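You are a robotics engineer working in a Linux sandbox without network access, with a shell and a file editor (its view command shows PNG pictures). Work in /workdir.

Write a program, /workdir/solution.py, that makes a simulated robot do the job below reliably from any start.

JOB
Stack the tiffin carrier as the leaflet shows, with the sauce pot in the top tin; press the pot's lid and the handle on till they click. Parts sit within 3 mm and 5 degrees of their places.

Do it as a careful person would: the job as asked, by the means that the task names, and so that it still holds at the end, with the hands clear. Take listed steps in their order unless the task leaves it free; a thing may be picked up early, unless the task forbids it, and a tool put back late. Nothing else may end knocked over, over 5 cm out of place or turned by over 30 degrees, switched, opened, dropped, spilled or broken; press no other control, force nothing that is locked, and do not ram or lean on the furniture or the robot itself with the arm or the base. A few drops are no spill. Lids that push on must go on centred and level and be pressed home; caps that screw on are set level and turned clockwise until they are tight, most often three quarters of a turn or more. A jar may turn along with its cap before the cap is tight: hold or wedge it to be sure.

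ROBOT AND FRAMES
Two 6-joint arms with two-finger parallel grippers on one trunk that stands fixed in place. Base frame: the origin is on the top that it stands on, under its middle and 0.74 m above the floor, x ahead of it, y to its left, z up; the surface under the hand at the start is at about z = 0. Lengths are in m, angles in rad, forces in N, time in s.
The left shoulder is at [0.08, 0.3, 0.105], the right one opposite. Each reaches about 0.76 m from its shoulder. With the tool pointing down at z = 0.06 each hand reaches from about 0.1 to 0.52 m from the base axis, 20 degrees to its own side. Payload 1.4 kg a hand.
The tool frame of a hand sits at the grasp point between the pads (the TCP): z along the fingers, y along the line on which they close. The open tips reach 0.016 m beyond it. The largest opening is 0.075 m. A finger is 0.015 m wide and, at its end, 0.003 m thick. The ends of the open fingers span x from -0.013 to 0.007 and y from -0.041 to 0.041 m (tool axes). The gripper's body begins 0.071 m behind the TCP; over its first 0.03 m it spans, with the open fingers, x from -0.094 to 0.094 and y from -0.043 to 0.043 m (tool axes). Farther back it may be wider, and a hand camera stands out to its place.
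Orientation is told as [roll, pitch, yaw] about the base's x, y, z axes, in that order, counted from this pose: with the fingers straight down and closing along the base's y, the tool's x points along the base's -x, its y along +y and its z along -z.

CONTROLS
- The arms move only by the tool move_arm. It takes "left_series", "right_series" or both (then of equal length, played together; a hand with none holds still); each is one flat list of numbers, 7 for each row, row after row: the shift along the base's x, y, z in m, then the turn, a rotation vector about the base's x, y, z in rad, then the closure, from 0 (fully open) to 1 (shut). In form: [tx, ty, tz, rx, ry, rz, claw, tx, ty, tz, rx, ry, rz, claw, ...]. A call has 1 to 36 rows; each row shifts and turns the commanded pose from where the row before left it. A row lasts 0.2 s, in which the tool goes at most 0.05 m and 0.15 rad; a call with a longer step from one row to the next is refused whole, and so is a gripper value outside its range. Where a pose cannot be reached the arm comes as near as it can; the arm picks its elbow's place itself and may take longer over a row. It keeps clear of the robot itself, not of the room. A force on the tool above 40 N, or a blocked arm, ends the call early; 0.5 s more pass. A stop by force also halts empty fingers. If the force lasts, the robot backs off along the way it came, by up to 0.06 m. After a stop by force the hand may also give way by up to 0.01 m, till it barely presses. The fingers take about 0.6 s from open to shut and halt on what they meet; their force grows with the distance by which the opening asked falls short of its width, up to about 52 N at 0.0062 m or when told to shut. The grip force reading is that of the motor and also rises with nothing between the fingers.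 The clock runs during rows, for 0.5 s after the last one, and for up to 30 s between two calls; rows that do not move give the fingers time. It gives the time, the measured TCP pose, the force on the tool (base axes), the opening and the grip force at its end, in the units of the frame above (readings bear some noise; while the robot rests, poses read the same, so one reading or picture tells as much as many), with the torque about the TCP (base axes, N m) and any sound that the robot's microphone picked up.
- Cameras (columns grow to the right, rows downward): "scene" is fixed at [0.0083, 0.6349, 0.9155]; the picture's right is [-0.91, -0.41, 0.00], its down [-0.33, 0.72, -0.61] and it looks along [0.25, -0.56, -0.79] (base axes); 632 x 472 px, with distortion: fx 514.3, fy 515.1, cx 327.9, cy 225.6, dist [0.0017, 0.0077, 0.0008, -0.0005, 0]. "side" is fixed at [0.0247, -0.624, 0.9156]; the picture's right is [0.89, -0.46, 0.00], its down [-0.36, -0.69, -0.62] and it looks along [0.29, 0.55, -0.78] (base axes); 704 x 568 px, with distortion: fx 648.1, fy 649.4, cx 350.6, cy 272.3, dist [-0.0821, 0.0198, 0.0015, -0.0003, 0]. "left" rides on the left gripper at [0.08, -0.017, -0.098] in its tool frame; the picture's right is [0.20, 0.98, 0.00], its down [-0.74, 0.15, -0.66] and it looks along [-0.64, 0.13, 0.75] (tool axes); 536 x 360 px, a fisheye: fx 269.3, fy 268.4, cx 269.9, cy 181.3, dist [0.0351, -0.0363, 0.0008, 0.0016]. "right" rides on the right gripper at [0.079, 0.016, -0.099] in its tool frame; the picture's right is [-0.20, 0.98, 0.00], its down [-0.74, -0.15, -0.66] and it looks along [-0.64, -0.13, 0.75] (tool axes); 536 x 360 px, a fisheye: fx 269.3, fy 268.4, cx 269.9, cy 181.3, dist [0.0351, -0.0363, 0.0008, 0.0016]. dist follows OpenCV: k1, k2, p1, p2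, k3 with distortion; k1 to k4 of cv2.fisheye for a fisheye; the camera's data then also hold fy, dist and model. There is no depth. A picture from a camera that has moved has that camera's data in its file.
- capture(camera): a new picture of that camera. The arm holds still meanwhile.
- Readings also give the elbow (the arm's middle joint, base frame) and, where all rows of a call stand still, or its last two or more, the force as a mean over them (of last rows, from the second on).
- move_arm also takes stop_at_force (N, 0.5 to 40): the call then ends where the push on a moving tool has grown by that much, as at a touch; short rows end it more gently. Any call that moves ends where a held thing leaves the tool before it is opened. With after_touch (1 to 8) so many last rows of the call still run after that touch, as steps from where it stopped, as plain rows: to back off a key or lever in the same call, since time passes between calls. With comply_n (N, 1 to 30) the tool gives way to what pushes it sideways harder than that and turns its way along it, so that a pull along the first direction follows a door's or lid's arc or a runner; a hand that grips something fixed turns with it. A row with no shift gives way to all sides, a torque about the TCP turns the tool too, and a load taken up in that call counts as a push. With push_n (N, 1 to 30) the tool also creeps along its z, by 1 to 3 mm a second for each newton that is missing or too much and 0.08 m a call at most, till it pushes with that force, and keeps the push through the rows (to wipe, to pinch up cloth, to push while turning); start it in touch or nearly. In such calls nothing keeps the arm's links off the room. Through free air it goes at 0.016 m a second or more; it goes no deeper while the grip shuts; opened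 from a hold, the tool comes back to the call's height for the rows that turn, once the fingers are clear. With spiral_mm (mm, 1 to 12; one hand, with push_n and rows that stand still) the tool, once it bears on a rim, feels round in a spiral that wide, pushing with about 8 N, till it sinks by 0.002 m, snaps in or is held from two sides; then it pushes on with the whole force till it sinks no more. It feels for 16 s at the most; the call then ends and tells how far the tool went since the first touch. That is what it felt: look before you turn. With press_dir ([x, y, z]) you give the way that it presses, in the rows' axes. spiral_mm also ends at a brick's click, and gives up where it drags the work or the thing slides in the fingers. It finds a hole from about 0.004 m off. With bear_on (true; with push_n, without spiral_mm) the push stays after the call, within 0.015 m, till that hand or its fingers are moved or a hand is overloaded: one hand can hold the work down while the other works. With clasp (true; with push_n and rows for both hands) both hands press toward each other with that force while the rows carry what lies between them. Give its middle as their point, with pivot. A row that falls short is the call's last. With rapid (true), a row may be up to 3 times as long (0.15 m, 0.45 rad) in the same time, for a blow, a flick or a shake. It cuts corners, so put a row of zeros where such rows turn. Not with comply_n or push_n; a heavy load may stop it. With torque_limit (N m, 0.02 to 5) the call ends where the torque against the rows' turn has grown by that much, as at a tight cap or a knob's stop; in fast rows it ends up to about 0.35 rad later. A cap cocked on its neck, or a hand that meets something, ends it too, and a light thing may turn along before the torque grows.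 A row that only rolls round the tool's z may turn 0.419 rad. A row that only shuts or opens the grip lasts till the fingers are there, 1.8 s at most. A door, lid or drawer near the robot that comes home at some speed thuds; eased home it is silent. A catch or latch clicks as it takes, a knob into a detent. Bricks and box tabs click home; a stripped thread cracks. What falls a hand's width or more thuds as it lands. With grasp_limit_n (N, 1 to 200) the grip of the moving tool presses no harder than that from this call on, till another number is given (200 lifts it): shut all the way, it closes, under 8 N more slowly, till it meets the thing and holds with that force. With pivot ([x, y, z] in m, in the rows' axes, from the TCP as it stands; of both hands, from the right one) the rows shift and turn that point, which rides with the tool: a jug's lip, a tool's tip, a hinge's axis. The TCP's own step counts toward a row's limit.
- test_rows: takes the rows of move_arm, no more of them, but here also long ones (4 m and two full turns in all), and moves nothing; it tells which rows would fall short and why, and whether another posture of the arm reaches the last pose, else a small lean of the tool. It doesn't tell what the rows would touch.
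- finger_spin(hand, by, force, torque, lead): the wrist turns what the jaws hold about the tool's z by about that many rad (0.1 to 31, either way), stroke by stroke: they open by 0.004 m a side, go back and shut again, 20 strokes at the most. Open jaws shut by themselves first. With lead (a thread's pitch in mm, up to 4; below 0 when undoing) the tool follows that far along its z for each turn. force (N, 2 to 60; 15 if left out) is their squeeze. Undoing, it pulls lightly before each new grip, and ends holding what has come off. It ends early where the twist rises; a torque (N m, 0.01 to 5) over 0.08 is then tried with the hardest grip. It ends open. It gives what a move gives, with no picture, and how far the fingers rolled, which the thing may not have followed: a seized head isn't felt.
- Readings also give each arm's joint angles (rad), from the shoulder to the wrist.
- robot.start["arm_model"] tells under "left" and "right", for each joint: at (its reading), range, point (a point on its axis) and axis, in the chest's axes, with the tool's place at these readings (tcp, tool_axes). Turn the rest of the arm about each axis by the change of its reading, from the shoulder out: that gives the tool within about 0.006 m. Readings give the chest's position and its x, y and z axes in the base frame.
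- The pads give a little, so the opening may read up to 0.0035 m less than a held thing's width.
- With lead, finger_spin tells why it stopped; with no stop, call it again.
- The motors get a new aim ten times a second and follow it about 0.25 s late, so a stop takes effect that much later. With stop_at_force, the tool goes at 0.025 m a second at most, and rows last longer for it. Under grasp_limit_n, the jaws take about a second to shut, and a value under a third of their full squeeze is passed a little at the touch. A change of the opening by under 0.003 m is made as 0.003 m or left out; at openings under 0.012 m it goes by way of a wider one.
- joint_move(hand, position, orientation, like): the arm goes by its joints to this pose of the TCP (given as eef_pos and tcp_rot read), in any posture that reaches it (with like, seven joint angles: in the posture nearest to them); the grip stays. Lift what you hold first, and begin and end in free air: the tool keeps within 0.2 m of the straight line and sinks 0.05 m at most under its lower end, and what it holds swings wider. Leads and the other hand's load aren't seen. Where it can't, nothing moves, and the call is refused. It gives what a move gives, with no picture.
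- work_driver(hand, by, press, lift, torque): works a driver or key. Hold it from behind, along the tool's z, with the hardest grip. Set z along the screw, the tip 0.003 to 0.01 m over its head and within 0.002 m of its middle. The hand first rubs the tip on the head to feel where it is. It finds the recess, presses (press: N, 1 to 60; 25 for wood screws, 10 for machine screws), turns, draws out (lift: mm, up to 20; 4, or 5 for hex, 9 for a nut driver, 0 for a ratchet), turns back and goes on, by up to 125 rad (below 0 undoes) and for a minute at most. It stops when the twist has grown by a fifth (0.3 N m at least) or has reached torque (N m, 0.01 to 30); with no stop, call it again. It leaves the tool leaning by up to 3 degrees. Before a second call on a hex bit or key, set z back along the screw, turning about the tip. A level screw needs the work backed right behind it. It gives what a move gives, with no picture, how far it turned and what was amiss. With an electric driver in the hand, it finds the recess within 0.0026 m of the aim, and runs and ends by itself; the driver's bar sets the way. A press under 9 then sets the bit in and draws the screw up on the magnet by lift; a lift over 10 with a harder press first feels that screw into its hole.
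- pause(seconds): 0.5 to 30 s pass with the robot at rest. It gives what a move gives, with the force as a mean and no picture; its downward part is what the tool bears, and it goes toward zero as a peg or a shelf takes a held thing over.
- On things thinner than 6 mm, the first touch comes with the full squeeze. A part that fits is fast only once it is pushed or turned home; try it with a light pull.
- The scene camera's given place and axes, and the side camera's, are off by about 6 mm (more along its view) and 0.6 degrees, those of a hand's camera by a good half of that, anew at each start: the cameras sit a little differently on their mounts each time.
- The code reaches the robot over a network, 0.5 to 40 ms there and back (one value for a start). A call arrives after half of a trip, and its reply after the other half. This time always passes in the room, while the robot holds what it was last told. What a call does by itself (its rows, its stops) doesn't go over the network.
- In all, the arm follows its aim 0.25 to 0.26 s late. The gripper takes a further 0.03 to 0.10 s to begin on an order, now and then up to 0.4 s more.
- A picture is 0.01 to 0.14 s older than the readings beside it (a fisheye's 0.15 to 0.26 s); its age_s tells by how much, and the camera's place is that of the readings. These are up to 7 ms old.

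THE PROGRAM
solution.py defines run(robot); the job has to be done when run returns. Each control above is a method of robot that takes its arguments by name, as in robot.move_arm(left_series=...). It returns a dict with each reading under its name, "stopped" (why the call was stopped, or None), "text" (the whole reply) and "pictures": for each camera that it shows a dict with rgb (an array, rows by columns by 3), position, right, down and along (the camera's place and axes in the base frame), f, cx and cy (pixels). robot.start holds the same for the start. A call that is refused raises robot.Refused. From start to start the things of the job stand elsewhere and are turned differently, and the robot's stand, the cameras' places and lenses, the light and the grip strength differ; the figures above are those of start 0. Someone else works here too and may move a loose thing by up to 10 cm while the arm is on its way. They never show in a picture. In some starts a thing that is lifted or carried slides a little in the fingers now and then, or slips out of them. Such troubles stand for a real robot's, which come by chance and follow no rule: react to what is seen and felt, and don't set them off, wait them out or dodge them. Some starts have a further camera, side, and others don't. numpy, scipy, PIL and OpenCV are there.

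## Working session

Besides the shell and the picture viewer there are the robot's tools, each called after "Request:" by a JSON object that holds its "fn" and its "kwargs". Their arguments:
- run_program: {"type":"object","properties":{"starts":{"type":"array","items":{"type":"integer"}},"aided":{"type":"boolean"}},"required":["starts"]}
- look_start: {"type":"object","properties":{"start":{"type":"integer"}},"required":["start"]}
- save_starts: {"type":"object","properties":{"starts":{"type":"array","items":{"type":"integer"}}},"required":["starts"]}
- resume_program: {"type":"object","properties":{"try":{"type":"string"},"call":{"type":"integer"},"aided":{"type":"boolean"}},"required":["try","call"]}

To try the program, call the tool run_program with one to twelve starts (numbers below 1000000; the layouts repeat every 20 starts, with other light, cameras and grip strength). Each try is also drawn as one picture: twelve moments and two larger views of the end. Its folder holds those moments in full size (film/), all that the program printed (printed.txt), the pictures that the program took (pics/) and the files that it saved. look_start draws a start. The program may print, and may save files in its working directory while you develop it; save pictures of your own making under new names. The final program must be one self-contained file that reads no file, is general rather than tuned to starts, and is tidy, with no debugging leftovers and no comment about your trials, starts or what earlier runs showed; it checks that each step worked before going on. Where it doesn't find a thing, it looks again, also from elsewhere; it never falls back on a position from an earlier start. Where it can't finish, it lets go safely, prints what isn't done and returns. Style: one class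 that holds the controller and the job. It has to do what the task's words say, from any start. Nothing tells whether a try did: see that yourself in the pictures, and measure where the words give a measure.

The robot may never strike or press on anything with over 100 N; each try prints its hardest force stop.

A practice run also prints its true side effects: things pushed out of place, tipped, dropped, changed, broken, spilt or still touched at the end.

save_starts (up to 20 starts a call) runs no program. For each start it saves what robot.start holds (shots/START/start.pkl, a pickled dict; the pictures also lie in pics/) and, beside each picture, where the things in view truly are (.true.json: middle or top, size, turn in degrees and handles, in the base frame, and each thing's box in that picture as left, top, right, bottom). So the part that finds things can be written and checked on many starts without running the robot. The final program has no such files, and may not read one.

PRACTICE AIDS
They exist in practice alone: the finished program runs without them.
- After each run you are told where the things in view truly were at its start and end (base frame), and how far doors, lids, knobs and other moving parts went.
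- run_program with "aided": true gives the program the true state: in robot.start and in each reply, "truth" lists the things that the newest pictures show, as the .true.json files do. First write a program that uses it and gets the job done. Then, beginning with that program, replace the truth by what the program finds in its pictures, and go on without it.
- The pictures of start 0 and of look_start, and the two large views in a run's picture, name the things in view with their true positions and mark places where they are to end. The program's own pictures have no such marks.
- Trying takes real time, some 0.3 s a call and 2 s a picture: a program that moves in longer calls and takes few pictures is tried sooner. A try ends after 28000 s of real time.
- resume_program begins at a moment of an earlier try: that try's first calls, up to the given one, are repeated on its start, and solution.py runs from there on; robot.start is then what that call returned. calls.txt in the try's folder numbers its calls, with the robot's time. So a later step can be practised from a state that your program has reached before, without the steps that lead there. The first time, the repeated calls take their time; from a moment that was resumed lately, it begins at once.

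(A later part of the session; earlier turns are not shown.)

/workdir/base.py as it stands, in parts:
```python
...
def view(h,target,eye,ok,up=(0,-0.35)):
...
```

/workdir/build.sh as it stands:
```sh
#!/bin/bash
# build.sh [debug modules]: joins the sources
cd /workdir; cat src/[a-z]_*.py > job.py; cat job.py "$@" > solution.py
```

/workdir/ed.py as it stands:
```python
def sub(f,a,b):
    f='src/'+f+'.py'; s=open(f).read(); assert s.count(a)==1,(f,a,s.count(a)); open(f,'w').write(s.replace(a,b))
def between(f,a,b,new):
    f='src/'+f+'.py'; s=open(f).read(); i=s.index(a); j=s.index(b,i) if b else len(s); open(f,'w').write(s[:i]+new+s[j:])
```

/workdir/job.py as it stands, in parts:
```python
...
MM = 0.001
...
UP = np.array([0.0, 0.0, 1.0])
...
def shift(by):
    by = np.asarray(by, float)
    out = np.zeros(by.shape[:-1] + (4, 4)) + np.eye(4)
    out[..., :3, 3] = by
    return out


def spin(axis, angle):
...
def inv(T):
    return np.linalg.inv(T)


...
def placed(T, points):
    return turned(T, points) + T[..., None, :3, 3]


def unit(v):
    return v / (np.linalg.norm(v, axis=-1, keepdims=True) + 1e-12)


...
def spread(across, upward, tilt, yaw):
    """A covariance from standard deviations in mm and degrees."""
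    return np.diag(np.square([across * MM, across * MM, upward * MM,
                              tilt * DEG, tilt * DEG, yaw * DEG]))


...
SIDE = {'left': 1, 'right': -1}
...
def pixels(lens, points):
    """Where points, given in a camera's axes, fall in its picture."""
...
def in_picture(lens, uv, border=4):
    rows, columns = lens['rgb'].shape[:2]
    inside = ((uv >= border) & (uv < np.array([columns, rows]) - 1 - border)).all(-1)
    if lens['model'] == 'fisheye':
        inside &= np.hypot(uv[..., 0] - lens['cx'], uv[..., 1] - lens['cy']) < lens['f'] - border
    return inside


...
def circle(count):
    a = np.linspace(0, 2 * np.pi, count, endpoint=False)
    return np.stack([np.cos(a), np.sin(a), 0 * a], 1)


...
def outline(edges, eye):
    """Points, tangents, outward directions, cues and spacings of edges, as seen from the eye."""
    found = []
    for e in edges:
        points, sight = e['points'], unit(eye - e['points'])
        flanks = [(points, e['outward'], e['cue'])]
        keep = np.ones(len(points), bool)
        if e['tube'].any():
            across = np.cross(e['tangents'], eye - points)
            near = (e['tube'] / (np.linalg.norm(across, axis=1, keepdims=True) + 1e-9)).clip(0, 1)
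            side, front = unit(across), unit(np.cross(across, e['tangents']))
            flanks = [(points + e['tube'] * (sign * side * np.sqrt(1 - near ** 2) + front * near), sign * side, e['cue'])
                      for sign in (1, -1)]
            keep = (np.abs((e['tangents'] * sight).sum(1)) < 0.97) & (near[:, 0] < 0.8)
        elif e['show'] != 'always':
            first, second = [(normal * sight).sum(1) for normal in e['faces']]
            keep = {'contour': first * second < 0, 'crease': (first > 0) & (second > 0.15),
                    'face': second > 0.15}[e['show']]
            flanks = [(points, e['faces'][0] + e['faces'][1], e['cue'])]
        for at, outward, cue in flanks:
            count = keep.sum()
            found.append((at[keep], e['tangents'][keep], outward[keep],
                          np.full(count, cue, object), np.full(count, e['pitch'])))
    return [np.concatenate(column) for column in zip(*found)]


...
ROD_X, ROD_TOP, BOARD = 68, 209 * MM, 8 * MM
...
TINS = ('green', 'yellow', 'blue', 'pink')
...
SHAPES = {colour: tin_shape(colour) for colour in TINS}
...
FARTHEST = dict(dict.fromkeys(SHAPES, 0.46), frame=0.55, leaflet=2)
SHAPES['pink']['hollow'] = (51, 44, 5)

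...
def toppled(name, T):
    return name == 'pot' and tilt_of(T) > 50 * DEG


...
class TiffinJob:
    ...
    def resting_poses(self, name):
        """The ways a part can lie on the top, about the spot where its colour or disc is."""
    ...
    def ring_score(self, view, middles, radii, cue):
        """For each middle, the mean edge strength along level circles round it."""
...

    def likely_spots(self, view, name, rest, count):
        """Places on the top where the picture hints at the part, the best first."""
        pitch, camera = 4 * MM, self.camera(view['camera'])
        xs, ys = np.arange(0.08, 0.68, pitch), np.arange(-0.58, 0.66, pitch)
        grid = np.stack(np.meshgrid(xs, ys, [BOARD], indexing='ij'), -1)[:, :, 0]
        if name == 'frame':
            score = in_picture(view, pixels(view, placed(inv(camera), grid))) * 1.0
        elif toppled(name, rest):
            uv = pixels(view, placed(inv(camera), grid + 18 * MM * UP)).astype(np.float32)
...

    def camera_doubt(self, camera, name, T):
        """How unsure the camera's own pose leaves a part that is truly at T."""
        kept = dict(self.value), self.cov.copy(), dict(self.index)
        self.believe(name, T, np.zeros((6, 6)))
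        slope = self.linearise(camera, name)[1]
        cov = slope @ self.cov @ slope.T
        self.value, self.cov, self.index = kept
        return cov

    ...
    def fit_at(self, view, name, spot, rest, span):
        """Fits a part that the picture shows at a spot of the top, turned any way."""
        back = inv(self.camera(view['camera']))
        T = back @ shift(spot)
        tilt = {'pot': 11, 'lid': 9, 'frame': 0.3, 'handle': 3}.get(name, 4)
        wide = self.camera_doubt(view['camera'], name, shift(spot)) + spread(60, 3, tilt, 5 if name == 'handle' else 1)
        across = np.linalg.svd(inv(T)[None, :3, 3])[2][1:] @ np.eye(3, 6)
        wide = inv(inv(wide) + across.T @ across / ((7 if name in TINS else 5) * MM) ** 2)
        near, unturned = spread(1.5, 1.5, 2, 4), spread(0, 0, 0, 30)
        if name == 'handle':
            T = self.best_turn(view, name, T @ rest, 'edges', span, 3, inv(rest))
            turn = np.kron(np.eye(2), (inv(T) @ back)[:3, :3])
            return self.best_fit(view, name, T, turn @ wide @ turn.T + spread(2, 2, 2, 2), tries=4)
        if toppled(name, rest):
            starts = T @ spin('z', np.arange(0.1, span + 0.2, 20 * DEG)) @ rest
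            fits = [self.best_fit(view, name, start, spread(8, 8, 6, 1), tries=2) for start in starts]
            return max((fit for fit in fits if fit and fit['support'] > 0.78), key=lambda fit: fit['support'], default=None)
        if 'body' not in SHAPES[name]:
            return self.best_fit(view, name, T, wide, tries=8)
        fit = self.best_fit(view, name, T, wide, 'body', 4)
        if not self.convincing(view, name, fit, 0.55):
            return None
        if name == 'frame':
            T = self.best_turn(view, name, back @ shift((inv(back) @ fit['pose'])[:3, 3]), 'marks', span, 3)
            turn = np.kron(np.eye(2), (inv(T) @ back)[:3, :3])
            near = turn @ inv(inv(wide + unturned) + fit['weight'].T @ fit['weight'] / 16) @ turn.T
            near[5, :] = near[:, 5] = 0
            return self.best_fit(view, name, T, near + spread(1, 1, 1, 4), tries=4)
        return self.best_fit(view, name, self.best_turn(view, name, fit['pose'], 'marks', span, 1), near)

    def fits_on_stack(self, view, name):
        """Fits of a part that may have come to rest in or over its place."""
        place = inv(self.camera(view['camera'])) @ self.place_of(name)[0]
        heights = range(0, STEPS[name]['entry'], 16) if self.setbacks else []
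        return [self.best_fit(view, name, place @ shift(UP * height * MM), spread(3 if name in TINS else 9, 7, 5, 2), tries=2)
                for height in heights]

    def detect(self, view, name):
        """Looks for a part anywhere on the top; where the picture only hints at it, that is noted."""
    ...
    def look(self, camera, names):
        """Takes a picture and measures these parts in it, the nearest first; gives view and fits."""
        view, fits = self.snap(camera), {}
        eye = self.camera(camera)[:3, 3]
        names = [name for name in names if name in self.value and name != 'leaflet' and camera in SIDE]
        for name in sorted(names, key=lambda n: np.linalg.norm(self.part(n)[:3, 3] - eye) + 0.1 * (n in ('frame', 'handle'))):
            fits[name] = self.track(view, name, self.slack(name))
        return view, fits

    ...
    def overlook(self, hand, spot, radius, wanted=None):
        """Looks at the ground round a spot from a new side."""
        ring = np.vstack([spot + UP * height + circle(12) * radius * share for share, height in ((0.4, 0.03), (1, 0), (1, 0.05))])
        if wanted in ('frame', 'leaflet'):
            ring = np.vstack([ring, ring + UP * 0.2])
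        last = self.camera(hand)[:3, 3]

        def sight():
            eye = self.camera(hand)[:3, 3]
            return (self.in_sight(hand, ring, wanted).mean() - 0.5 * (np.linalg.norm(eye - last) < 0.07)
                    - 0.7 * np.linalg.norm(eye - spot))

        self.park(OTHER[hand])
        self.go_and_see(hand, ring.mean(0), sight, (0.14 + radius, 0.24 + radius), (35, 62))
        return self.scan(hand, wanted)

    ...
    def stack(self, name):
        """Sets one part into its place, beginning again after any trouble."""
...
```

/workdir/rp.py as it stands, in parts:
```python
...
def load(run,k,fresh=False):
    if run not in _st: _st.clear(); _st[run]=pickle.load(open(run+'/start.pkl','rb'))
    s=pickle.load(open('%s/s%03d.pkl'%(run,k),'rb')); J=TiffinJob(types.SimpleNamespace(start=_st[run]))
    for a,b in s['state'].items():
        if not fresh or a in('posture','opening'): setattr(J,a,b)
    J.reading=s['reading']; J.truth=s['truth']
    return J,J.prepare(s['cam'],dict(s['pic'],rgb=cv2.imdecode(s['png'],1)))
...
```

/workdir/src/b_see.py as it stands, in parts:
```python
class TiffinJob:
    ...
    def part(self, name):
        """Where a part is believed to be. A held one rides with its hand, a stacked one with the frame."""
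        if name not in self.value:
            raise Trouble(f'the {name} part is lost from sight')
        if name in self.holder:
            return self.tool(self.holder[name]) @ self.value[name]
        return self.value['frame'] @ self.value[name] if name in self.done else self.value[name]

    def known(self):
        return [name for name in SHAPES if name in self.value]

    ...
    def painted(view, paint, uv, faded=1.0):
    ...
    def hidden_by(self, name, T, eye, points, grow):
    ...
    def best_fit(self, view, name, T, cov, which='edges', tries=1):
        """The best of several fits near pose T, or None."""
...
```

```bash
cd /workdir && export OMP_NUM_THREADS=1 && cat > e9.py <<'E'
from ed import *
sub('a_geo','''            flanks = [(points + e['tube'] * (sign * side * np.sqrt(1 - near ** 2) + front * near), sign * side, e['cue'])
                      for sign in (1, -1)]
''','''            flanks = [(points + e['tube'] * (way * np.sqrt(1 - near ** 2) + front * near), way, e['cue'])
                      for way in (side, -side)]
''')
between('c_find','    def likely_spots','    def camera_doubt','''    def colour_score(self, view, name, rest, grid):
        """For each spot of the grid, how much of a part's colour is seen over it."""
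        camera = self.camera(view['camera'])
        if name == 'frame':
            return in_picture(view, pixels(view, placed(inv(camera), grid))) * 1.0
        if toppled(name, rest):
            uv = pixels(view, placed(inv(camera), grid + 18 * MM * UP)).astype(np.float32)
            light = cv2.remap(view['channels'][..., 0], uv, None, cv2.INTER_LINEAR, borderMode=cv2.BORDER_REPLICATE)
            board = in_picture(view, uv) & (np.abs(grid[..., 0] - self.part('frame')[0, 3] + 0.03) < 0.1)
            light = (light / np.median(np.append(light[board], 1)) - 1.1).clip(0, 0.3)
            light *= self.painted(view, 'white', uv)
            return 5 * np.subtract(*[cv2.GaussianBlur(light, (0, 0), size * MM / GRID) for size in (14, 24)])
        paint, patch = next(iter(SHAPES[name]['patches'].items()))
        middle = placed(rest, patch).mean(0)
        spots = grid + unit((camera[:3, 3] - grid) * [1, 1, 0]) * middle[0] + middle[2] * UP
        hits = self.painted(view, paint, pixels(view, placed(inv(camera), spots)))
        size = {'pot': 8, 'lid': 12, 'handle': 12}.get(name, 20) * MM
        score = cv2.GaussianBlur(hits.astype(np.float32), (0, 0), size / GRID)
        return score * (score >= 0.1)

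    def likely_spots(self, view, name, rest, count):
        """Places on the top where the picture hints at the part, the best first."""
        xs, ys = np.arange(0.08, 0.68, GRID), np.arange(-0.58, 0.66, GRID)
        grid = np.stack(np.meshgrid(xs, ys, [BOARD], indexing='ij'), -1)[:, :, 0]
        score, eye = self.colour_score(view, name, rest, grid), self.camera(view['camera'])[:3, 3]
        for other in self.known():
            if other not in (name, 'leaflet', 'frame') and other not in self.holder:
                keep_off = 0.05 if other in TINS + ('cover',) else 0.02
                score[np.linalg.norm((grid - self.part(other)[:3, 3])[..., :2], axis=2) < keep_off] = 0
        if view['camera'] in SIDE:
            score[np.linalg.norm(grid - eye, axis=2) > 0.7] = 0
        if 'leaflet' in self.value:
            score[score > 0] *= ~self.hidden_by('leaflet', self.part('leaflet'), eye, grid[score > 0] + 0.02 * UP, 0)
        middles, least = grid[score > 0], 0.1
        if name == 'frame':
            score[score > 0] = (self.ring_score(view, middles + 3 * MM * UP, [56], 'any')
                                - 1.5 * self.ring_score(view, middles + 3 * MM * UP, [38, 18, 30], 'any'))
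            least = 0.03
        elif name in TINS + ('cover',):
            height, radius, cue = (6, 55, 'cream') if name == 'cover' else (43, 55.4, 'dark on ' + name)
            rim = self.ring_score(view, middles + height * MM * UP, [radius], cue)
            score[score > 0] = score[score > 0] ** 0.3 * rim
            least = 0.04
        found = []
        while len(found) < count and score.max() > least:
            found.append(grid[np.unravel_index(score.argmax(), score.shape)])
            score[np.linalg.norm(grid - found[-1], axis=2) < 0.03] = 0
        return found

''')
sub('a_geo','''SHAPES['pink']['hollow']''','''GRID = 4 * MM
SHAPES['pink']['hollow']''')
sub('c_find','''            return max((fit for fit in fits if fit and fit['support'] > 0.78), key=lambda fit: fit['support'], default=None)
''','''            fits = [fit for fit in fits if fit and fit['support'] > 0.78]
            return max(fits, key=lambda fit: fit['support'], default=None)
''')
sub('c_find','''        return [self.best_fit(view, name, place @ shift(UP * height * MM), spread(3 if name in TINS else 9, 7, 5, 2), tries=2)
                for height in heights]
''','''        cov = spread(3 if name in TINS else 9, 7, 5, 2)
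        return [self.best_fit(view, name, place @ shift(UP * height * MM), cov, tries=2) for height in heights]
''')
sub('f_look','''        for name in sorted(names, key=lambda n: np.linalg.norm(self.part(n)[:3, 3] - eye) + 0.1 * (n in ('frame', 'handle'))):
''','''        names.sort(key=lambda n: np.linalg.norm(self.part(n)[:3, 3] - eye) + 0.1 * (n in ('frame', 'handle')))
        for name in names:
''')
sub('f_look','''        ring = np.vstack([spot + UP * height + circle(12) * radius * share for share, height in ((0.4, 0.03), (1, 0), (1, 0.05))])
''','''        ring = np.vstack([spot + UP * height + circle(12) * radius * share
                          for share, height in ((0.4, 0.03), (1, 0), (1, 0.05))])
''')
E
python e9.py; ./build.sh dbg.py x1.py; cat > t4.py <<'E'
from rp import *
J,v=load('runs/025_start352',6); 
for n in ('green','lid','handle','frame','blue','cover','pot'):
    J.value.pop(n,None) if n!='frame' else 0
    f=J.detect(v,n); print(n,f and round(f['support'],2))
J.done=list(TINS); J.setbacks=1
print(J.likely_spots(v,'pot',J.resting_poses('pot')[1][0],3) if all(t in J.value for t in TINS) or J.done.clear() or 1 else 0) if 0 else None
J.done=[]
print(J.likely_spots(v,'pot',spin('x',np.pi),3))
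E
python t4.py; awk 'length>120{print FILENAME": "FNR": "$0}' src/*.py
```

```text
Traceback (most recent call last):
  File "/workdir/t4.py", line 2, in <module>
    J,v=load('runs/025_start352',6);
        ~~~~^^^^^^^^^^^^^^^^^^^^^^^
  File "/workdir/rp.py", line 8, in load
    s=pickle.load(open('%s/s%03d.pkl'%(run,k),'rb')); J=TiffinJob(types.SimpleNamespace(start=_st[run]))
                                                        ~~~~~~~~~^^^^^^^^^^^^^^^^^^^^^^^^^^^^^^^^^^^^^^^
  File "/workdir/job.py", line 467, in __init__
    self.mishaps = (Trouble, robot.Refused, np.linalg.LinAlgError)
                             ^^^^^^^^^^^^^
AttributeError: 'types.SimpleNamespace' object has no attribute 'Refused'
```

```bash
cd /workdir && export OMP_NUM_THREADS=1 && sed -i 's/types.SimpleNamespace(start=/types.SimpleNamespace(Refused=KeyError,start=/' rp.py ptest.py && python t4.py
```

```text
green 0.83
lid None
handle 0.75
frame None
blue None
cover None
pot None
[array([0.436, 0.232, 0.008]), array([0.468, 0.28 , 0.008]), array([0.172, 0.004, 0.008])]
```

Request:
{"fn": "run_program", "kwargs": {"starts": [361,362,364,366,367,368,369,370,372,373,376,377], "aided": true}}

```text
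start 361: the program ran to its end; ended at 1296 s after 824 calls; force stops 0; side effects: none; picture: runs/026_start361/film.png
truly, at the start (base frame, m): green tiffin tin middle [0.352, -0.288, 0.031], turned 81.0 degrees; yellow tiffin tin middle [0.252, 0.303, 0.031], turned 58.0 degrees; blue tiffin tin middle [0.24, 0.084, 0.031], turned -1.0 degrees; pink tiffin tin middle [0.508, 0.47, 0.031], turned -147.0 degrees; white sauce pot middle [0.351, 0.516, 0.022], turned 63.0 degrees; cream tiffin cover middle [0.47, 0.265, 0.022], turned -90.0 degrees; red pot lid middle [0.321, -0.161, 0.016], turned -176.0 degrees; tiffin handle middle [0.359, -0.07, 0.019], turned -33.0 degrees; tiffin frame middle [0.405, 0.1, 0.113], turned -90.0 degrees; grey drying board middle [0.385, 0.1, 0.004], turned -90.0 degrees; label feeder middle [0.321, -0.55, 0.038], turned -90.0 degrees; delivery label middle [0.295, -0.55, 0.075], turned -90.0 degrees; tiffin carrier leaflet middle [0.641, 0.028, 0.133], turned -91.0 degrees; prawn dumpling pack middle [0.125, -0.565, 0.02], turned -87.0 degrees
truly, at the end (base frame, m): green tiffin tin middle [0.406, 0.1, 0.035], turned 91.0 degrees; yellow tiffin tin middle [0.406, 0.099, 0.076], turned -88.0 degrees; blue tiffin tin middle [0.406, 0.098, 0.117], turned -88.0 degrees; pink tiffin tin middle [0.406, 0.099, 0.158], turned 92.0 degrees; white sauce pot middle [0.407, 0.098, 0.155], turned 5.0 degrees; cream tiffin cover middle [0.407, 0.099, 0.19], turned -111.0 degrees; tiffin handle middle [0.405, 0.099, 0.234], turned 91.0 degrees; delivery label middle [0.295, -0.55, 0.075], turned -90.0 degrees; label feeder middle [0.321, -0.55, 0.038], turned -90.0 degrees; tiffin frame middle [0.405, 0.099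, 0.113], turned -88.0 degrees; grey drying board middle [0.385, 0.1, 0.004], turned -90.0 degrees; prawn dumpling pack middle [0.125, -0.565, 0.02], turned -87.0 degrees; chicken dumpling pack middle [0.025, -0.565, 0.02], turned -87.0 degrees
The tiffin carrier is stacked and closed.
[563|1134]    ! move_arm {'heard': 'snap'}
[611|1220]    ! move_arm {'stopped': 'stopped in row 11 (left hand): the held thing left t
[613|1221] TROUBLE 'the cover part slipped out of the fingers')
[802|1580]    ! move_arm {'heard': 'snap'}
824 calls

start 362: the program ran to its end; ended at 1205 s after 796 calls; force stops 0; side effects: none; picture: runs/026_start362/film.png
truly, at the start (base frame, m): green tiffin tin middle [0.534, -0.379, 0.031], turned -179.0 degrees; yellow tiffin tin middle [0.244, 0.064, 0.031], turned 98.0 degrees; blue tiffin tin middle [0.234, -0.11, 0.031], turned 167.0 degrees; pink tiffin tin middle [0.409, 0.354, 0.031], turned 2.0 degrees; white sauce pot middle [0.36, 0.244, 0.022], turned -32.0 degrees; cream tiffin cover middle [0.47, 0.165, 0.022], turned -90.0 degrees; red pot lid middle [0.345, -0.286, 0.016], turned -118.0 degrees; tiffin handle middle [0.453, -0.16, 0.037], turned 0.0 degrees; tiffin frame middle [0.405, 0.0, 0.113], turned -90.0 degrees; grey drying board middle [0.385, 0.0, 0.004], turned -90.0 degrees; label feeder middle [0.321, -0.65, 0.038], turned -90.0 degrees; delivery label middle [0.295, -0.65, 0.075], turned -90.0 degrees; tiffin carrier leaflet middle [0.637, 0.0, 0.133], turned -90.0 degrees
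truly, at the end (base frame, m): green tiffin tin middle [0.406, 0.0, 0.035], turned -90.0 degrees; yellow tiffin tin middle [0.405, 0.0, 0.076], turned 90.0 degrees; blue tiffin tin middle [0.406, 0.0, 0.117], turned 90.0 degrees; pink tiffin tin middle [0.406, -0.001, 0.158], turned -90.0 degrees; white sauce pot middle [0.407, -0.002, 0.155], turned -44.0 degrees; cream tiffin cover middle [0.406, -0.001, 0.19], turned -110.0 degrees; red pot lid middle [0.407, -0.002, 0.166], turned -99.0 degrees; tiffin handle middle [0.405, 0.0, 0.234], turned 90.0 degrees; delivery label middle [0.295, -0.65, 0.075], turned -90.0 degrees; tiffin frame middle [0.405, 0.0, 0.113], turned -90.0 degrees; grey drying board middle [0.385, 0.0, 0.004], turned -90.0 degrees; label feeder middle [0.321, -0.65, 0.038], turned -90.0 degrees; prawn dumpling pack middle [0.125, -0.665, 0.02], turned -87.0 degrees
The tiffin carrier is stacked and closed.
[599|1155]    ! move_arm {'heard': 'snap'}
[776|1547]    ! move_arm {'heard': 'snap'}
796 calls

start 364: the program ran to its end; ended at 1351 s after 846 calls; force stops 0; side effects: none; picture: runs/026_start364/film.png
truly, at the start (base frame, m): green tiffin tin middle [0.552, -0.273, 0.029], turned -8.0 degrees; yellow tiffin tin middle [0.202, 0.294, 0.028], turned -119.0 degrees; blue tiffin tin middle [0.249, -0.113, 0.031], turned -168.0 degrees; pink tiffin tin middle [0.342, 0.499, 0.031], turned 37.0 degrees; white sauce pot middle [0.338, 0.363, 0.022], turned -58.0 degrees; cream tiffin cover middle [0.47, 0.265, 0.022], turned -90.0 degrees; red pot lid middle [0.321, -0.259, 0.016], turned -55.0 degrees; tiffin handle middle [0.453, -0.06, 0.037], turned 0.0 degrees; tiffin frame middle [0.405, 0.1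, 0.113], turned -90.0 degrees; grey drying board middle [0.385, 0.1, 0.004], turned -90.0 degrees; label feeder middle [0.321, -0.55, 0.038], turned -90.0 degrees; delivery label middle [0.295, -0.55, 0.075], turned -90.0 degrees; tiffin carrier leaflet middle [0.637, 0.1, 0.133], turned -90.0 degrees; prawn dumpling pack middle [0.125, -0.565, 0.02], turned -87.0 degrees
truly, at the end (base frame, m): green tiffin tin middle [0.406, 0.101, 0.035], turned 90.0 degrees; yellow tiffin tin middle [0.406, 0.1, 0.076], turned 90.0 degrees; blue tiffin tin middle [0.405, 0.1, 0.117], turned -91.0 degrees; pink tiffin tin middle [0.406, 0.101, 0.158], turned -90.0 degrees; white sauce pot middle [0.406, 0.101, 0.155], turned -86.0 degrees; cream tiffin cover middle [0.407, 0.1, 0.19], turned -119.0 degrees; red pot lid middle [0.406, 0.101, 0.166], turned 47.0 degrees; tiffin handle middle [0.405, 0.1, 0.234], turned -90.0 degrees; delivery label middle [0.295, -0.55, 0.075], turned -90.0 degrees; label feeder middle [0.321, -0.55, 0.038], turned -90.0 degrees; tiffin frame middle [0.405, 0.1, 0.113], turned -90.0 degrees; grey drying board middle [0.385, 0.1, 0.004], turned -90.0 degrees; prawn dumpling pack middle [0.125, -0.565, 0.02], turned -87.0 degrees; chicken dumpling pack middle [0.025, -0.565, 0.02], turned -87.0 degrees
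The tiffin carrier is stacked and closed.
[532|982]    ! move_arm {'stopped': 'stopped in row 36 (left hand): the held thing left th
[534|983] TROUBLE 'the lid part slipped out of the fingers')
[609|1158]    ! move_arm {'heard': 'snap'}
[826|1579]    ! move_arm {'heard': 'snap'}
846 calls

start 366: the program ran to its end; ended at 1466 s after 950 calls; force stops 0; side effects: none; picture: runs/026_start366/film.png
truly, at the start (base frame, m): green tiffin tin middle [0.555, -0.246, 0.029], turned 86.0 degrees; yellow tiffin tin middle [0.233, 0.283, 0.031], turned -175.0 degrees; blue tiffin tin middle [0.215, -0.006, 0.029], turned 86.0 degrees; pink tiffin tin middle [0.473, 0.508, 0.031], turned 179.0 degrees; white sauce pot middle [0.494, 0.374, 0.022], turned 140.0 degrees; cream tiffin cover middle [0.47, 0.265, 0.022], turned -90.0 degrees; red pot lid middle [0.402, -0.235, 0.016], turned -58.0 degrees; tiffin handle middle [0.403, -0.108, 0.019], turned -72.0 degrees; tiffin frame middle [0.405, 0.1, 0.113], turned -90.0 degrees; grey drying board middle [0.385, 0.1, 0.004], turned -90.0 degrees; label feeder middle [0.321, -0.55, 0.038], turned -90.0 degrees; delivery label middle [0.295, -0.55, 0.075], turned -90.0 degrees; tiffin carrier leaflet middle [0.637, 0.1, 0.133], turned -90.0 degrees; prawn dumpling pack middle [0.125, -0.565, 0.02], turned -87.0 degrees
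truly, at the end (base frame, m): green tiffin tin middle [0.406, 0.099, 0.035], turned 89.0 degrees; yellow tiffin tin middle [0.406, 0.099, 0.076], turned 89.0 degrees; blue tiffin tin middle [0.406, 0.099, 0.117], turned 89.0 degrees; pink tiffin tin middle [0.405, 0.098, 0.158], turned 90.0 degrees; white sauce pot middle [0.406, 0.098, 0.155], turned 120.0 degrees; cream tiffin cover middle [0.406, 0.098, 0.19], turned -118.0 degrees; red pot lid middle [0.406, 0.098, 0.166], turned -69.0 degrees; tiffin handle middle [0.405, 0.1, 0.234], turned 89.0 degrees; delivery label middle [0.295, -0.55, 0.075], turned -90.0 degrees; tiffin frame middle [0.405, 0.1, 0.113], turned -90.0 degrees; label feeder middle [0.321, -0.55, 0.038], turned -90.0 degrees; grey drying board middle [0.385, 0.1, 0.004], turned -90.0 degrees; prawn dumpling pack middle [0.125, -0.565, 0.02], turned -87.0 degrees; chicken dumpling pack middle [0.025, -0.565, 0.02], turned -87.0 degrees
The tiffin carrier is stacked and closed.
[85|190] TROUBLE 'the green part has turned in the fingers')
[86|191] SETDOWN
[752|1422]    ! move_arm {'heard': 'snap'}
[927|1801]    ! move_arm {'heard': 'snap'}
950 calls

start 367: the program ran to its end; ended at 1429 s after 924 calls; force stops 0; side effects: none; picture: runs/026_start367/film.png
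truly, at the start (base frame, m): green tiffin tin middle [0.526, -0.255, 0.031], turned -161.0 degrees; yellow tiffin tin middle [0.263, 0.319, 0.031], turned 110.0 degrees; blue tiffin tin middle [0.218, -0.119, 0.029], turned -66.0 degrees; pink tiffin tin middle [0.488, 0.441, 0.031], turned 150.0 degrees; white sauce pot middle [0.33, 0.485, 0.022], turned -103.0 degrees; cream tiffin cover middle [0.47, 0.265, 0.022], turned -90.0 degrees; red pot lid middle [0.338, -0.288, 0.016], turned 25.0 degrees; tiffin handle middle [0.453, -0.06, 0.037], turned 0.0 degrees; tiffin frame middle [0.405, 0.1, 0.113], turned -90.0 degrees; grey drying board middle [0.385, 0.1, 0.004], turned -90.0 degrees; label feeder middle [0.321, -0.55, 0.038], turned -90.0 degrees; delivery label middle [0.295, -0.55, 0.075], turned -90.0 degrees; tiffin carrier leaflet middle [0.644, 0.099, 0.133], turned -90.0 degrees; prawn dumpling pack middle [0.125, -0.565, 0.02], turned -87.0 degrees
truly, at the end (base frame, m): green tiffin tin middle [0.403, 0.1, 0.035], turned -81.0 degrees; yellow tiffin tin middle [0.403, 0.099, 0.076], turned 99.0 degrees; blue tiffin tin middle [0.404, 0.099, 0.117], turned -81.0 degrees; pink tiffin tin middle [0.403, 0.098, 0.158], turned 99.0 degrees; white sauce pot middle [0.404, 0.098, 0.155], turned -131.0 degrees; cream tiffin cover middle [0.404, 0.098, 0.19], turned -111.0 degrees; red pot lid middle [0.404, 0.098, 0.166], turned 52.0 degrees; tiffin handle middle [0.402, 0.099, 0.234], turned -81.0 degrees; delivery label middle [0.295, -0.55, 0.075], turned -90.0 degrees; label feeder middle [0.321, -0.55, 0.038], turned -90.0 degrees; tiffin frame middle [0.402, 0.099, 0.113], turned -81.0 degrees; grey drying board middle [0.385, 0.1, 0.004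], turned -90.0 degrees; prawn dumpling pack middle [0.125, -0.565, 0.02], turned -87.0 degrees; chicken dumpling pack middle [0.025, -0.565, 0.02], turned -87.0 degrees
The tiffin carrier is stacked and closed.
[215|429] TROUBLE 'the yellow tin sticks on the rods')
[520|980] TROUBLE 'the pot part is not where it was')
[669|1303]    ! move_arm {'heard': 'snap'}
[901|1724]    ! move_arm {'heard': 'snap'}
924 calls

start 368: the program ran to its end; ended at 1284 s after 781 calls; force stops 0; side effects: none; picture: runs/026_start368/film.png
truly, at the start (base frame, m): green tiffin tin middle [0.452, -0.335, 0.031], turned 88.0 degrees; yellow tiffin tin middle [0.205, 0.19, 0.031], turned 97.0 degrees; blue tiffin tin middle [0.219, -0.094, 0.031], turned 81.0 degrees; pink tiffin tin middle [0.439, 0.459, 0.031], turned -119.0 degrees; white sauce pot middle [0.263, 0.428, 0.022], turned -141.0 degrees; cream tiffin cover middle [0.42, 0.215, 0.022], turned -90.0 degrees; red pot lid middle [0.281, -0.341, 0.016], turned -54.0 degrees; tiffin handle middle [0.395, -0.161, 0.019], turned -80.0 degrees; tiffin frame middle [0.355, 0.05, 0.113], turned -90.0 degrees; grey drying board middle [0.335, 0.05, 0.004], turned -90.0 degrees; tiffin carrier leaflet middle [0.587, 0.05, 0.133], turned -90.0 degrees; label feeder middle [0.271, -0.6, 0.038], turned -90.0 degrees; delivery label middle [0.245, -0.6, 0.075], turned -90.0 degrees
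truly, at the end (base frame, m): green tiffin tin middle [0.356, 0.05, 0.035], turned 90.0 degrees; yellow tiffin tin middle [0.355, 0.051, 0.076], turned 90.0 degrees; blue tiffin tin middle [0.356, 0.05, 0.117], turned 90.0 degrees; pink tiffin tin middle [0.355, 0.05, 0.158], turned 91.0 degrees; white sauce pot middle [0.355, 0.051, 0.155], turned -106.0 degrees; cream tiffin cover middle [0.356, 0.049, 0.19], turned -119.0 degrees; red pot lid middle [0.355, 0.051, 0.166], turned 35.0 degrees; tiffin handle middle [0.355, 0.05, 0.234], turned 90.0 degrees; delivery label middle [0.245, -0.6, 0.075], turned -90.0 degrees; tiffin frame middle [0.355, 0.05, 0.113], turned -90.0 degrees; grey drying board middle [0.335, 0.05, 0.004], turned -90.0 degrees; label feeder middle [0.271, -0.6, 0.038], turned -90.0 degrees; prawn dumpling pack middle [0.075, -0.615, 0.02], turned -87.0 degrees; chicken dumpling pack middle [-0.025, -0.615, 0.02], turned -87.0 degrees
The tiffin carrier is stacked and closed.
[435|834] TROUBLE 'the pot part is not where it was')
[578|1150]    ! move_arm {'heard': 'snap'}
[762|1521]    ! move_arm {'heard': 'snap'}
781 calls

start 369: the program ran to its end; ended at 1179 s after 732 calls; force stops 0; side effects: none; picture: runs/026_start369/film.png
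truly, at the start (base frame, m): green tiffin tin middle [0.439, -0.364, 0.031], turned 175.0 degrees; yellow tiffin tin middle [0.21, 0.206, 0.028], turned -97.0 degrees; blue tiffin tin middle [0.235, -0.01, 0.031], turned 112.0 degrees; pink tiffin tin middle [0.512, 0.308, 0.031], turned 17.0 degrees; white sauce pot middle [0.335, 0.392, 0.022], turned -74.0 degrees; cream tiffin cover middle [0.47, 0.165, 0.022], turned -90.0 degrees; red pot lid middle [0.311, -0.336, 0.016], turned -89.0 degrees; tiffin handle middle [0.324, -0.22, 0.019], turned -71.0 degrees; tiffin frame middle [0.405, 0.0, 0.113], turned -90.0 degrees; grey drying board middle [0.385, 0.0, 0.004], turned -90.0 degrees; label feeder middle [0.321, -0.65, 0.038], turned -90.0 degrees; delivery label middle [0.295, -0.65, 0.075], turned -90.0 degrees; tiffin carrier leaflet middle [0.637, 0.0, 0.133], turned -90.0 degrees
truly, at the end (base frame, m): green tiffin tin middle [0.405, 0.001, 0.035], turned -91.0 degrees; yellow tiffin tin middle [0.406, 0.001, 0.076], turned -91.0 degrees; blue tiffin tin middle [0.406, 0.001, 0.117], turned 89.0 degrees; pink tiffin tin middle [0.406, 0.0, 0.158], turned -90.0 degrees; white sauce pot middle [0.407, 0.0, 0.155], turned -130.0 degrees; cream tiffin cover middle [0.405, -0.001, 0.19], turned -109.0 degrees; red pot lid middle [0.407, 0.0, 0.166], turned -90.0 degrees; tiffin handle middle [0.405, 0.0, 0.234], turned 90.0 degrees; delivery label middle [0.295, -0.65, 0.075], turned -90.0 degrees; tiffin frame middle [0.405, 0.0, 0.113], turned -90.0 degrees; grey drying board middle [0.385, 0.0, 0.004], turned -90.0 degrees; label feeder middle [0.321, -0.65, 0.038], turned -90.0 degrees; prawn dumpling pack middle [0.125, -0.665, 0.02], turned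 -87.0 degrees
The tiffin carrier is stacked and closed.
[537|1124]    ! move_arm {'heard': 'snap'}
[713|1521]    ! move_arm {'stopped': 'stopped in row 12 (right hand): the arm was blocked;
732 calls

start 370: the program ran to its end; ended at 1319 s after 835 calls; force stops 0; side effects: none; picture: runs/026_start370/film.png
truly, at the start (base frame, m): green tiffin tin middle [0.442, -0.238, 0.031], turned 93.0 degrees; yellow tiffin tin middle [0.267, 0.267, 0.031], turned -23.0 degrees; blue tiffin tin middle [0.225, -0.151, 0.03], turned 24.0 degrees; pink tiffin tin middle [0.499, 0.452, 0.031], turned -123.0 degrees; white sauce pot middle [0.335, 0.4, 0.022], turned -90.0 degrees; cream tiffin cover middle [0.451, 0.261, 0.022], turned 91.0 degrees; red pot lid middle [0.553, -0.212, 0.013], turned -41.0 degrees; tiffin handle middle [0.453, -0.11, 0.037], turned 0.0 degrees; tiffin frame middle [0.405, 0.05, 0.113], turned -90.0 degrees; grey drying board middle [0.385, 0.05, 0.004], turned -90.0 degrees; label feeder middle [0.321, -0.6, 0.038], turned -90.0 degrees; delivery label middle [0.295, -0.6, 0.075], turned -90.0 degrees; tiffin carrier leaflet middle [0.637, 0.05, 0.133], turned -90.0 degrees; prawn dumpling pack middle [0.125, -0.615, 0.02], turned -87.0 degrees
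truly, at the end (base frame, m): green tiffin tin middle [0.406, 0.05, 0.035], turned 90.0 degrees; yellow tiffin tin middle [0.406, 0.049, 0.076], turned -90.0 degrees; blue tiffin tin middle [0.405, 0.05, 0.117], turned 90.0 degrees; pink tiffin tin middle [0.405, 0.049, 0.158], turned 91.0 degrees; white sauce pot middle [0.404, 0.048, 0.155], turned -134.0 degrees; cream tiffin cover middle [0.406, 0.05, 0.19], turned 62.0 degrees; red pot lid middle [0.404, 0.048, 0.166], turned -50.0 degrees; tiffin handle middle [0.405, 0.05, 0.234], turned -90.0 degrees; delivery label middle [0.295, -0.6, 0.075], turned -90.0 degrees; label feeder middle [0.321, -0.6, 0.038], turned -90.0 degrees; tiffin frame middle [0.405, 0.05, 0.113], turned -90.0 degrees; grey drying board middle [0.385, 0.05, 0.004], turned -90.0 degrees; prawn dumpling pack middle [0.125, -0.615, 0.02], turned -87.0 degrees; chicken dumpling pack middle [0.025, -0.615, 0.02], turned -87.0 degrees
The tiffin carrier is stacked and closed.
[655|1223]    ! move_arm {'heard': 'snap'}
[813|1598]    ! move_arm {'heard': 'snap'}
835 calls

start 372: the program ran to its end; ended at 1460 s after 932 calls; force stops 0; side effects: none; picture: runs/026_start372/film.png
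truly, at the start (base frame, m): green tiffin tin middle [0.46, -0.249, 0.031], turned 23.0 degrees; yellow tiffin tin middle [0.159, 0.154, 0.028], turned -101.0 degrees; blue tiffin tin middle [0.21, -0.125, 0.031], turned 126.0 degrees; pink tiffin tin middle [0.389, 0.45, 0.031], turned -98.0 degrees; white sauce pot middle [0.276, 0.493, 0.022], turned -41.0 degrees; cream tiffin cover middle [0.393, 0.264, 0.022], turned 7.0 degrees; red pot lid middle [0.265, -0.304, 0.016], turned -137.0 degrees; tiffin handle middle [0.403, -0.06, 0.037], turned 0.0 degrees; tiffin frame middle [0.355, 0.1, 0.113], turned -90.0 degrees; grey drying board middle [0.335, 0.1, 0.004], turned -90.0 degrees; tiffin carrier leaflet middle [0.587, 0.1, 0.133], turned -90.0 degrees; label feeder middle [0.271, -0.55, 0.038], turned -90.0 degrees; delivery label middle [0.245, -0.55, 0.075], turned -90.0 degrees; prawn dumpling pack middle [0.075, -0.565, 0.02], turned -87.0 degrees
truly, at the end (base frame, m): green tiffin tin middle [0.356, 0.101, 0.035], turned 90.0 degrees; yellow tiffin tin middle [0.355, 0.101, 0.076], turned 89.0 degrees; blue tiffin tin middle [0.356, 0.101, 0.117], turned 90.0 degrees; pink tiffin tin middle [0.356, 0.1, 0.158], turned -90.0 degrees; white sauce pot middle [0.357, 0.099, 0.155], turned -99.0 degrees; cream tiffin cover middle [0.357, 0.099, 0.19], turned -12.0 degrees; red pot lid middle [0.357, 0.099, 0.166], turned -38.0 degrees; tiffin handle middle [0.355, 0.1, 0.234], turned 90.0 degrees; delivery label middle [0.245, -0.55, 0.075], turned -90.0 degrees; label feeder middle [0.271, -0.55, 0.038], turned -90.0 degrees; tiffin frame middle [0.355, 0.1, 0.113], turned -90.0 degrees; grey drying board middle [0.335, 0.1, 0.004], turned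 -90.0 degrees; prawn dumpling pack middle [0.075, -0.565, 0.02], turned -87.0 degrees; chicken dumpling pack middle [-0.025, -0.565, 0.02], turned -87.0 degrees; tiffin carrier leaflet middle [0.587, 0.1, 0.133], turned -90.0 degrees
truly, parts that move: brown carton left top flap turns from 90 (shut) to 0 (open) degrees: 0 at the start, 0 to 0 on the way, 0 at the end
The tiffin carrier is stacked and closed.
[182|338] SETDOWN
[743|1405]    ! move_arm {'heard': 'snap'}
[909|1754]    ! move_arm {'heard': 'snap'}
932 calls

start 373: the program ran to its end; ended at 1504 s after 939 calls; force stops 0; side effects: none; picture: runs/026_start373/film.png
truly, at the start (base frame, m): green tiffin tin middle [0.528, -0.313, 0.031], turned -141.0 degrees; yellow tiffin tin middle [0.254, 0.253, 0.031], turned 31.0 degrees; blue tiffin tin middle [0.239, -0.031, 0.031], turned 46.0 degrees; pink tiffin tin middle [0.532, 0.441, 0.031], turned 85.0 degrees; white sauce pot middle [0.351, 0.482, 0.019], turned 78.0 degrees; cream tiffin cover middle [0.457, 0.215, 0.022], turned 1.0 degrees; red pot lid middle [0.341, -0.341, 0.016], turned -166.0 degrees; tiffin handle middle [0.453, -0.11, 0.037], turned 0.0 degrees; tiffin frame middle [0.405, 0.05, 0.113], turned -90.0 degrees; grey drying board middle [0.385, 0.05, 0.004], turned -90.0 degrees; label feeder middle [0.321, -0.6, 0.038], turned -90.0 degrees; delivery label middle [0.295, -0.6, 0.075], turned -90.0 degrees; tiffin carrier leaflet middle [0.637, 0.05, 0.133], turned -90.0 degrees; prawn dumpling pack middle [0.125, -0.615, 0.02], turned -87.0 degrees
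truly, at the end (base frame, m): green tiffin tin middle [0.406, 0.051, 0.035], turned -90.0 degrees; yellow tiffin tin middle [0.406, 0.05, 0.076], turned -90.0 degrees; blue tiffin tin middle [0.405, 0.05, 0.117], turned 90.0 degrees; pink tiffin tin middle [0.404, 0.049, 0.157], turned 90.0 degrees; white sauce pot middle [0.404, 0.049, 0.155], turned -30.0 degrees; cream tiffin cover middle [0.405, 0.049, 0.19], turned -29.0 degrees; red pot lid middle [0.404, 0.049, 0.166], turned -137.0 degrees; tiffin handle middle [0.405, 0.05, 0.234], turned -90.0 degrees; delivery label middle [0.295, -0.6, 0.075], turned -90.0 degrees; label feeder middle [0.321, -0.6, 0.038], turned -90.0 degrees; tiffin frame middle [0.405, 0.05, 0.113], turned -90.0 degrees; grey drying board middle [0.385, 0.05, 0.004], turned -90.0 degrees; prawn dumpling pack middle [0.125, -0.615, 0.02], turned -87.0 degrees; chicken dumpling pack middle [0.025, -0.615, 0.02], turned -87.0 degrees
The tiffin carrier is stacked and closed.
[111|223] TROUBLE 'the green part has turned in the fingers')
[116|234] SETDOWN
[258|512] TROUBLE 'the yellow part slipped out of the fingers')
[297|575] TROUBLE 'the yellow part slipped out of the fingers')
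[742|1417]    ! move_arm {'heard': 'snap'}
[918|1778]    ! move_arm {'heard': 'snap'}
939 calls

start 376: the program ran to its end; ended at 1261 s after 802 calls; force stops 0; side effects: none; picture: runs/026_start376/film.png
truly, at the start (base frame, m): green tiffin tin middle [0.531, -0.345, 0.031], turned -146.0 degrees; yellow tiffin tin middle [0.222, 0.219, 0.03], turned -39.0 degrees; blue tiffin tin middle [0.222, -0.036, 0.03], turned 159.0 degrees; pink tiffin tin middle [0.538, 0.327, 0.031], turned -36.0 degrees; white sauce pot middle [0.359, 0.358, 0.022], turned 29.0 degrees; cream tiffin cover middle [0.47, 0.165, 0.022], turned -90.0 degrees; red pot lid middle [0.378, -0.276, 0.016], turned -164.0 degrees; tiffin handle middle [0.5, -0.085, 0.019], turned 93.0 degrees; tiffin frame middle [0.405, 0.0, 0.113], turned -90.0 degrees; grey drying board middle [0.385, 0.0, 0.004], turned -90.0 degrees; label feeder middle [0.321, -0.65, 0.038], turned -90.0 degrees; delivery label middle [0.295, -0.65, 0.075], turned -90.0 degrees; tiffin carrier leaflet middle [0.637, 0.0, 0.133], turned -90.0 degrees
truly, at the end (base frame, m): green tiffin tin middle [0.406, 0.001, 0.035], turned -90.0 degrees; yellow tiffin tin middle [0.406, 0.001, 0.076], turned -90.0 degrees; blue tiffin tin middle [0.406, 0.0, 0.117], turned 90.0 degrees; pink tiffin tin middle [0.405, 0.0, 0.158], turned -89.0 degrees; white sauce pot middle [0.406, -0.001, 0.155], turned 1.0 degrees; cream tiffin cover middle [0.406, -0.001, 0.19], turned -139.0 degrees; red pot lid middle [0.406, -0.001, 0.166], turned -106.0 degrees; tiffin handle middle [0.405, 0.0, 0.234], turned 90.0 degrees; delivery label middle [0.295, -0.65, 0.075], turned -90.0 degrees; tiffin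 frame middle [0.405, 0.0, 0.113], turned -90.0 degrees; grey drying board middle [0.385, 0.0, 0.004], turned -90.0 degrees; label feeder middle [0.321, -0.65, 0.038], turned -90.0 degrees; prawn dumpling pack middle [0.125, -0.665, 0.02], turned -87.0 degrees
The tiffin carrier is stacked and closed.
[597|1184]    ! move_arm {'heard': 'snap'}
[622|1233] TROUBLE 'the cover part is not where it was')
[781|1582]    ! move_arm {'heard': 'snap'}
802 calls

start 377: the program ran to its end; ended at 1222 s after 799 calls; force stops 0; side effects: none; picture: runs/026_start377/film.png
truly, at the start (base frame, m): green tiffin tin middle [0.485, -0.315, 0.031], turned -173.0 degrees; yellow tiffin tin middle [0.3, 0.2, 0.031], turned -95.0 degrees; blue tiffin tin middle [0.222, -0.14, 0.03], turned 79.0 degrees; pink tiffin tin middle [0.47, 0.383, 0.031], turned 162.0 degrees; white sauce pot middle [0.318, 0.328, 0.022], turned 150.0 degrees; cream tiffin cover middle [0.47, 0.165, 0.022], turned -90.0 degrees; red pot lid middle [0.315, -0.412, 0.016], turned -74.0 degrees; tiffin handle middle [0.374, -0.153, 0.019], turned -149.0 degrees; tiffin frame middle [0.405, 0.0, 0.113], turned -90.0 degrees; grey drying board middle [0.385, 0.0, 0.004], turned -90.0 degrees; tiffin carrier leaflet middle [0.639, 0.012, 0.133], turned -90.0 degrees; label feeder middle [0.321, -0.65, 0.038], turned -90.0 degrees; delivery label middle [0.295, -0.65, 0.075], turned -90.0 degrees
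truly, at the end (base frame, m): green tiffin tin middle [0.406, 0.0, 0.035], turned -90.0 degrees; yellow tiffin tin middle [0.406, -0.001, 0.076], turned -89.0 degrees; blue tiffin tin middle [0.405, -0.001, 0.117], turned 91.0 degrees; pink tiffin tin middle [0.405, 0.0, 0.158], turned 90.0 degrees; white sauce pot middle [0.405, -0.001, 0.155], turned 119.0 degrees; cream tiffin cover middle [0.406, -0.001, 0.19], turned -108.0 degrees; red pot lid middle [0.405, -0.001, 0.166], turned 16.0 degrees; tiffin handle middle [0.405, 0.0, 0.234], turned 90.0 degrees; delivery label middle [0.295, -0.65, 0.075], turned -90.0 degrees; tiffin frame middle [0.405, 0.0, 0.113], turned -90.0 degrees; grey drying board middle [0.385, 0.0, 0.004], turned -90.0 degrees; label feeder middle [0.321, -0.65, 0.038], turned -90.0 degrees; prawn dumpling pack middle [0.125, -0.665, 0.02], turned -87.0 degrees
truly, parts that move: brown carton left top flap turns from 90 (shut) to 0 (open) degrees: 0 at the start, 0 to 0 on the way, 0 at the end
The tiffin carrier is stacked and closed.
[569|1106]    ! move_arm {'heard': 'snap'}
[781|1514]    ! move_arm {'heard': 'snap'}
799 calls
```

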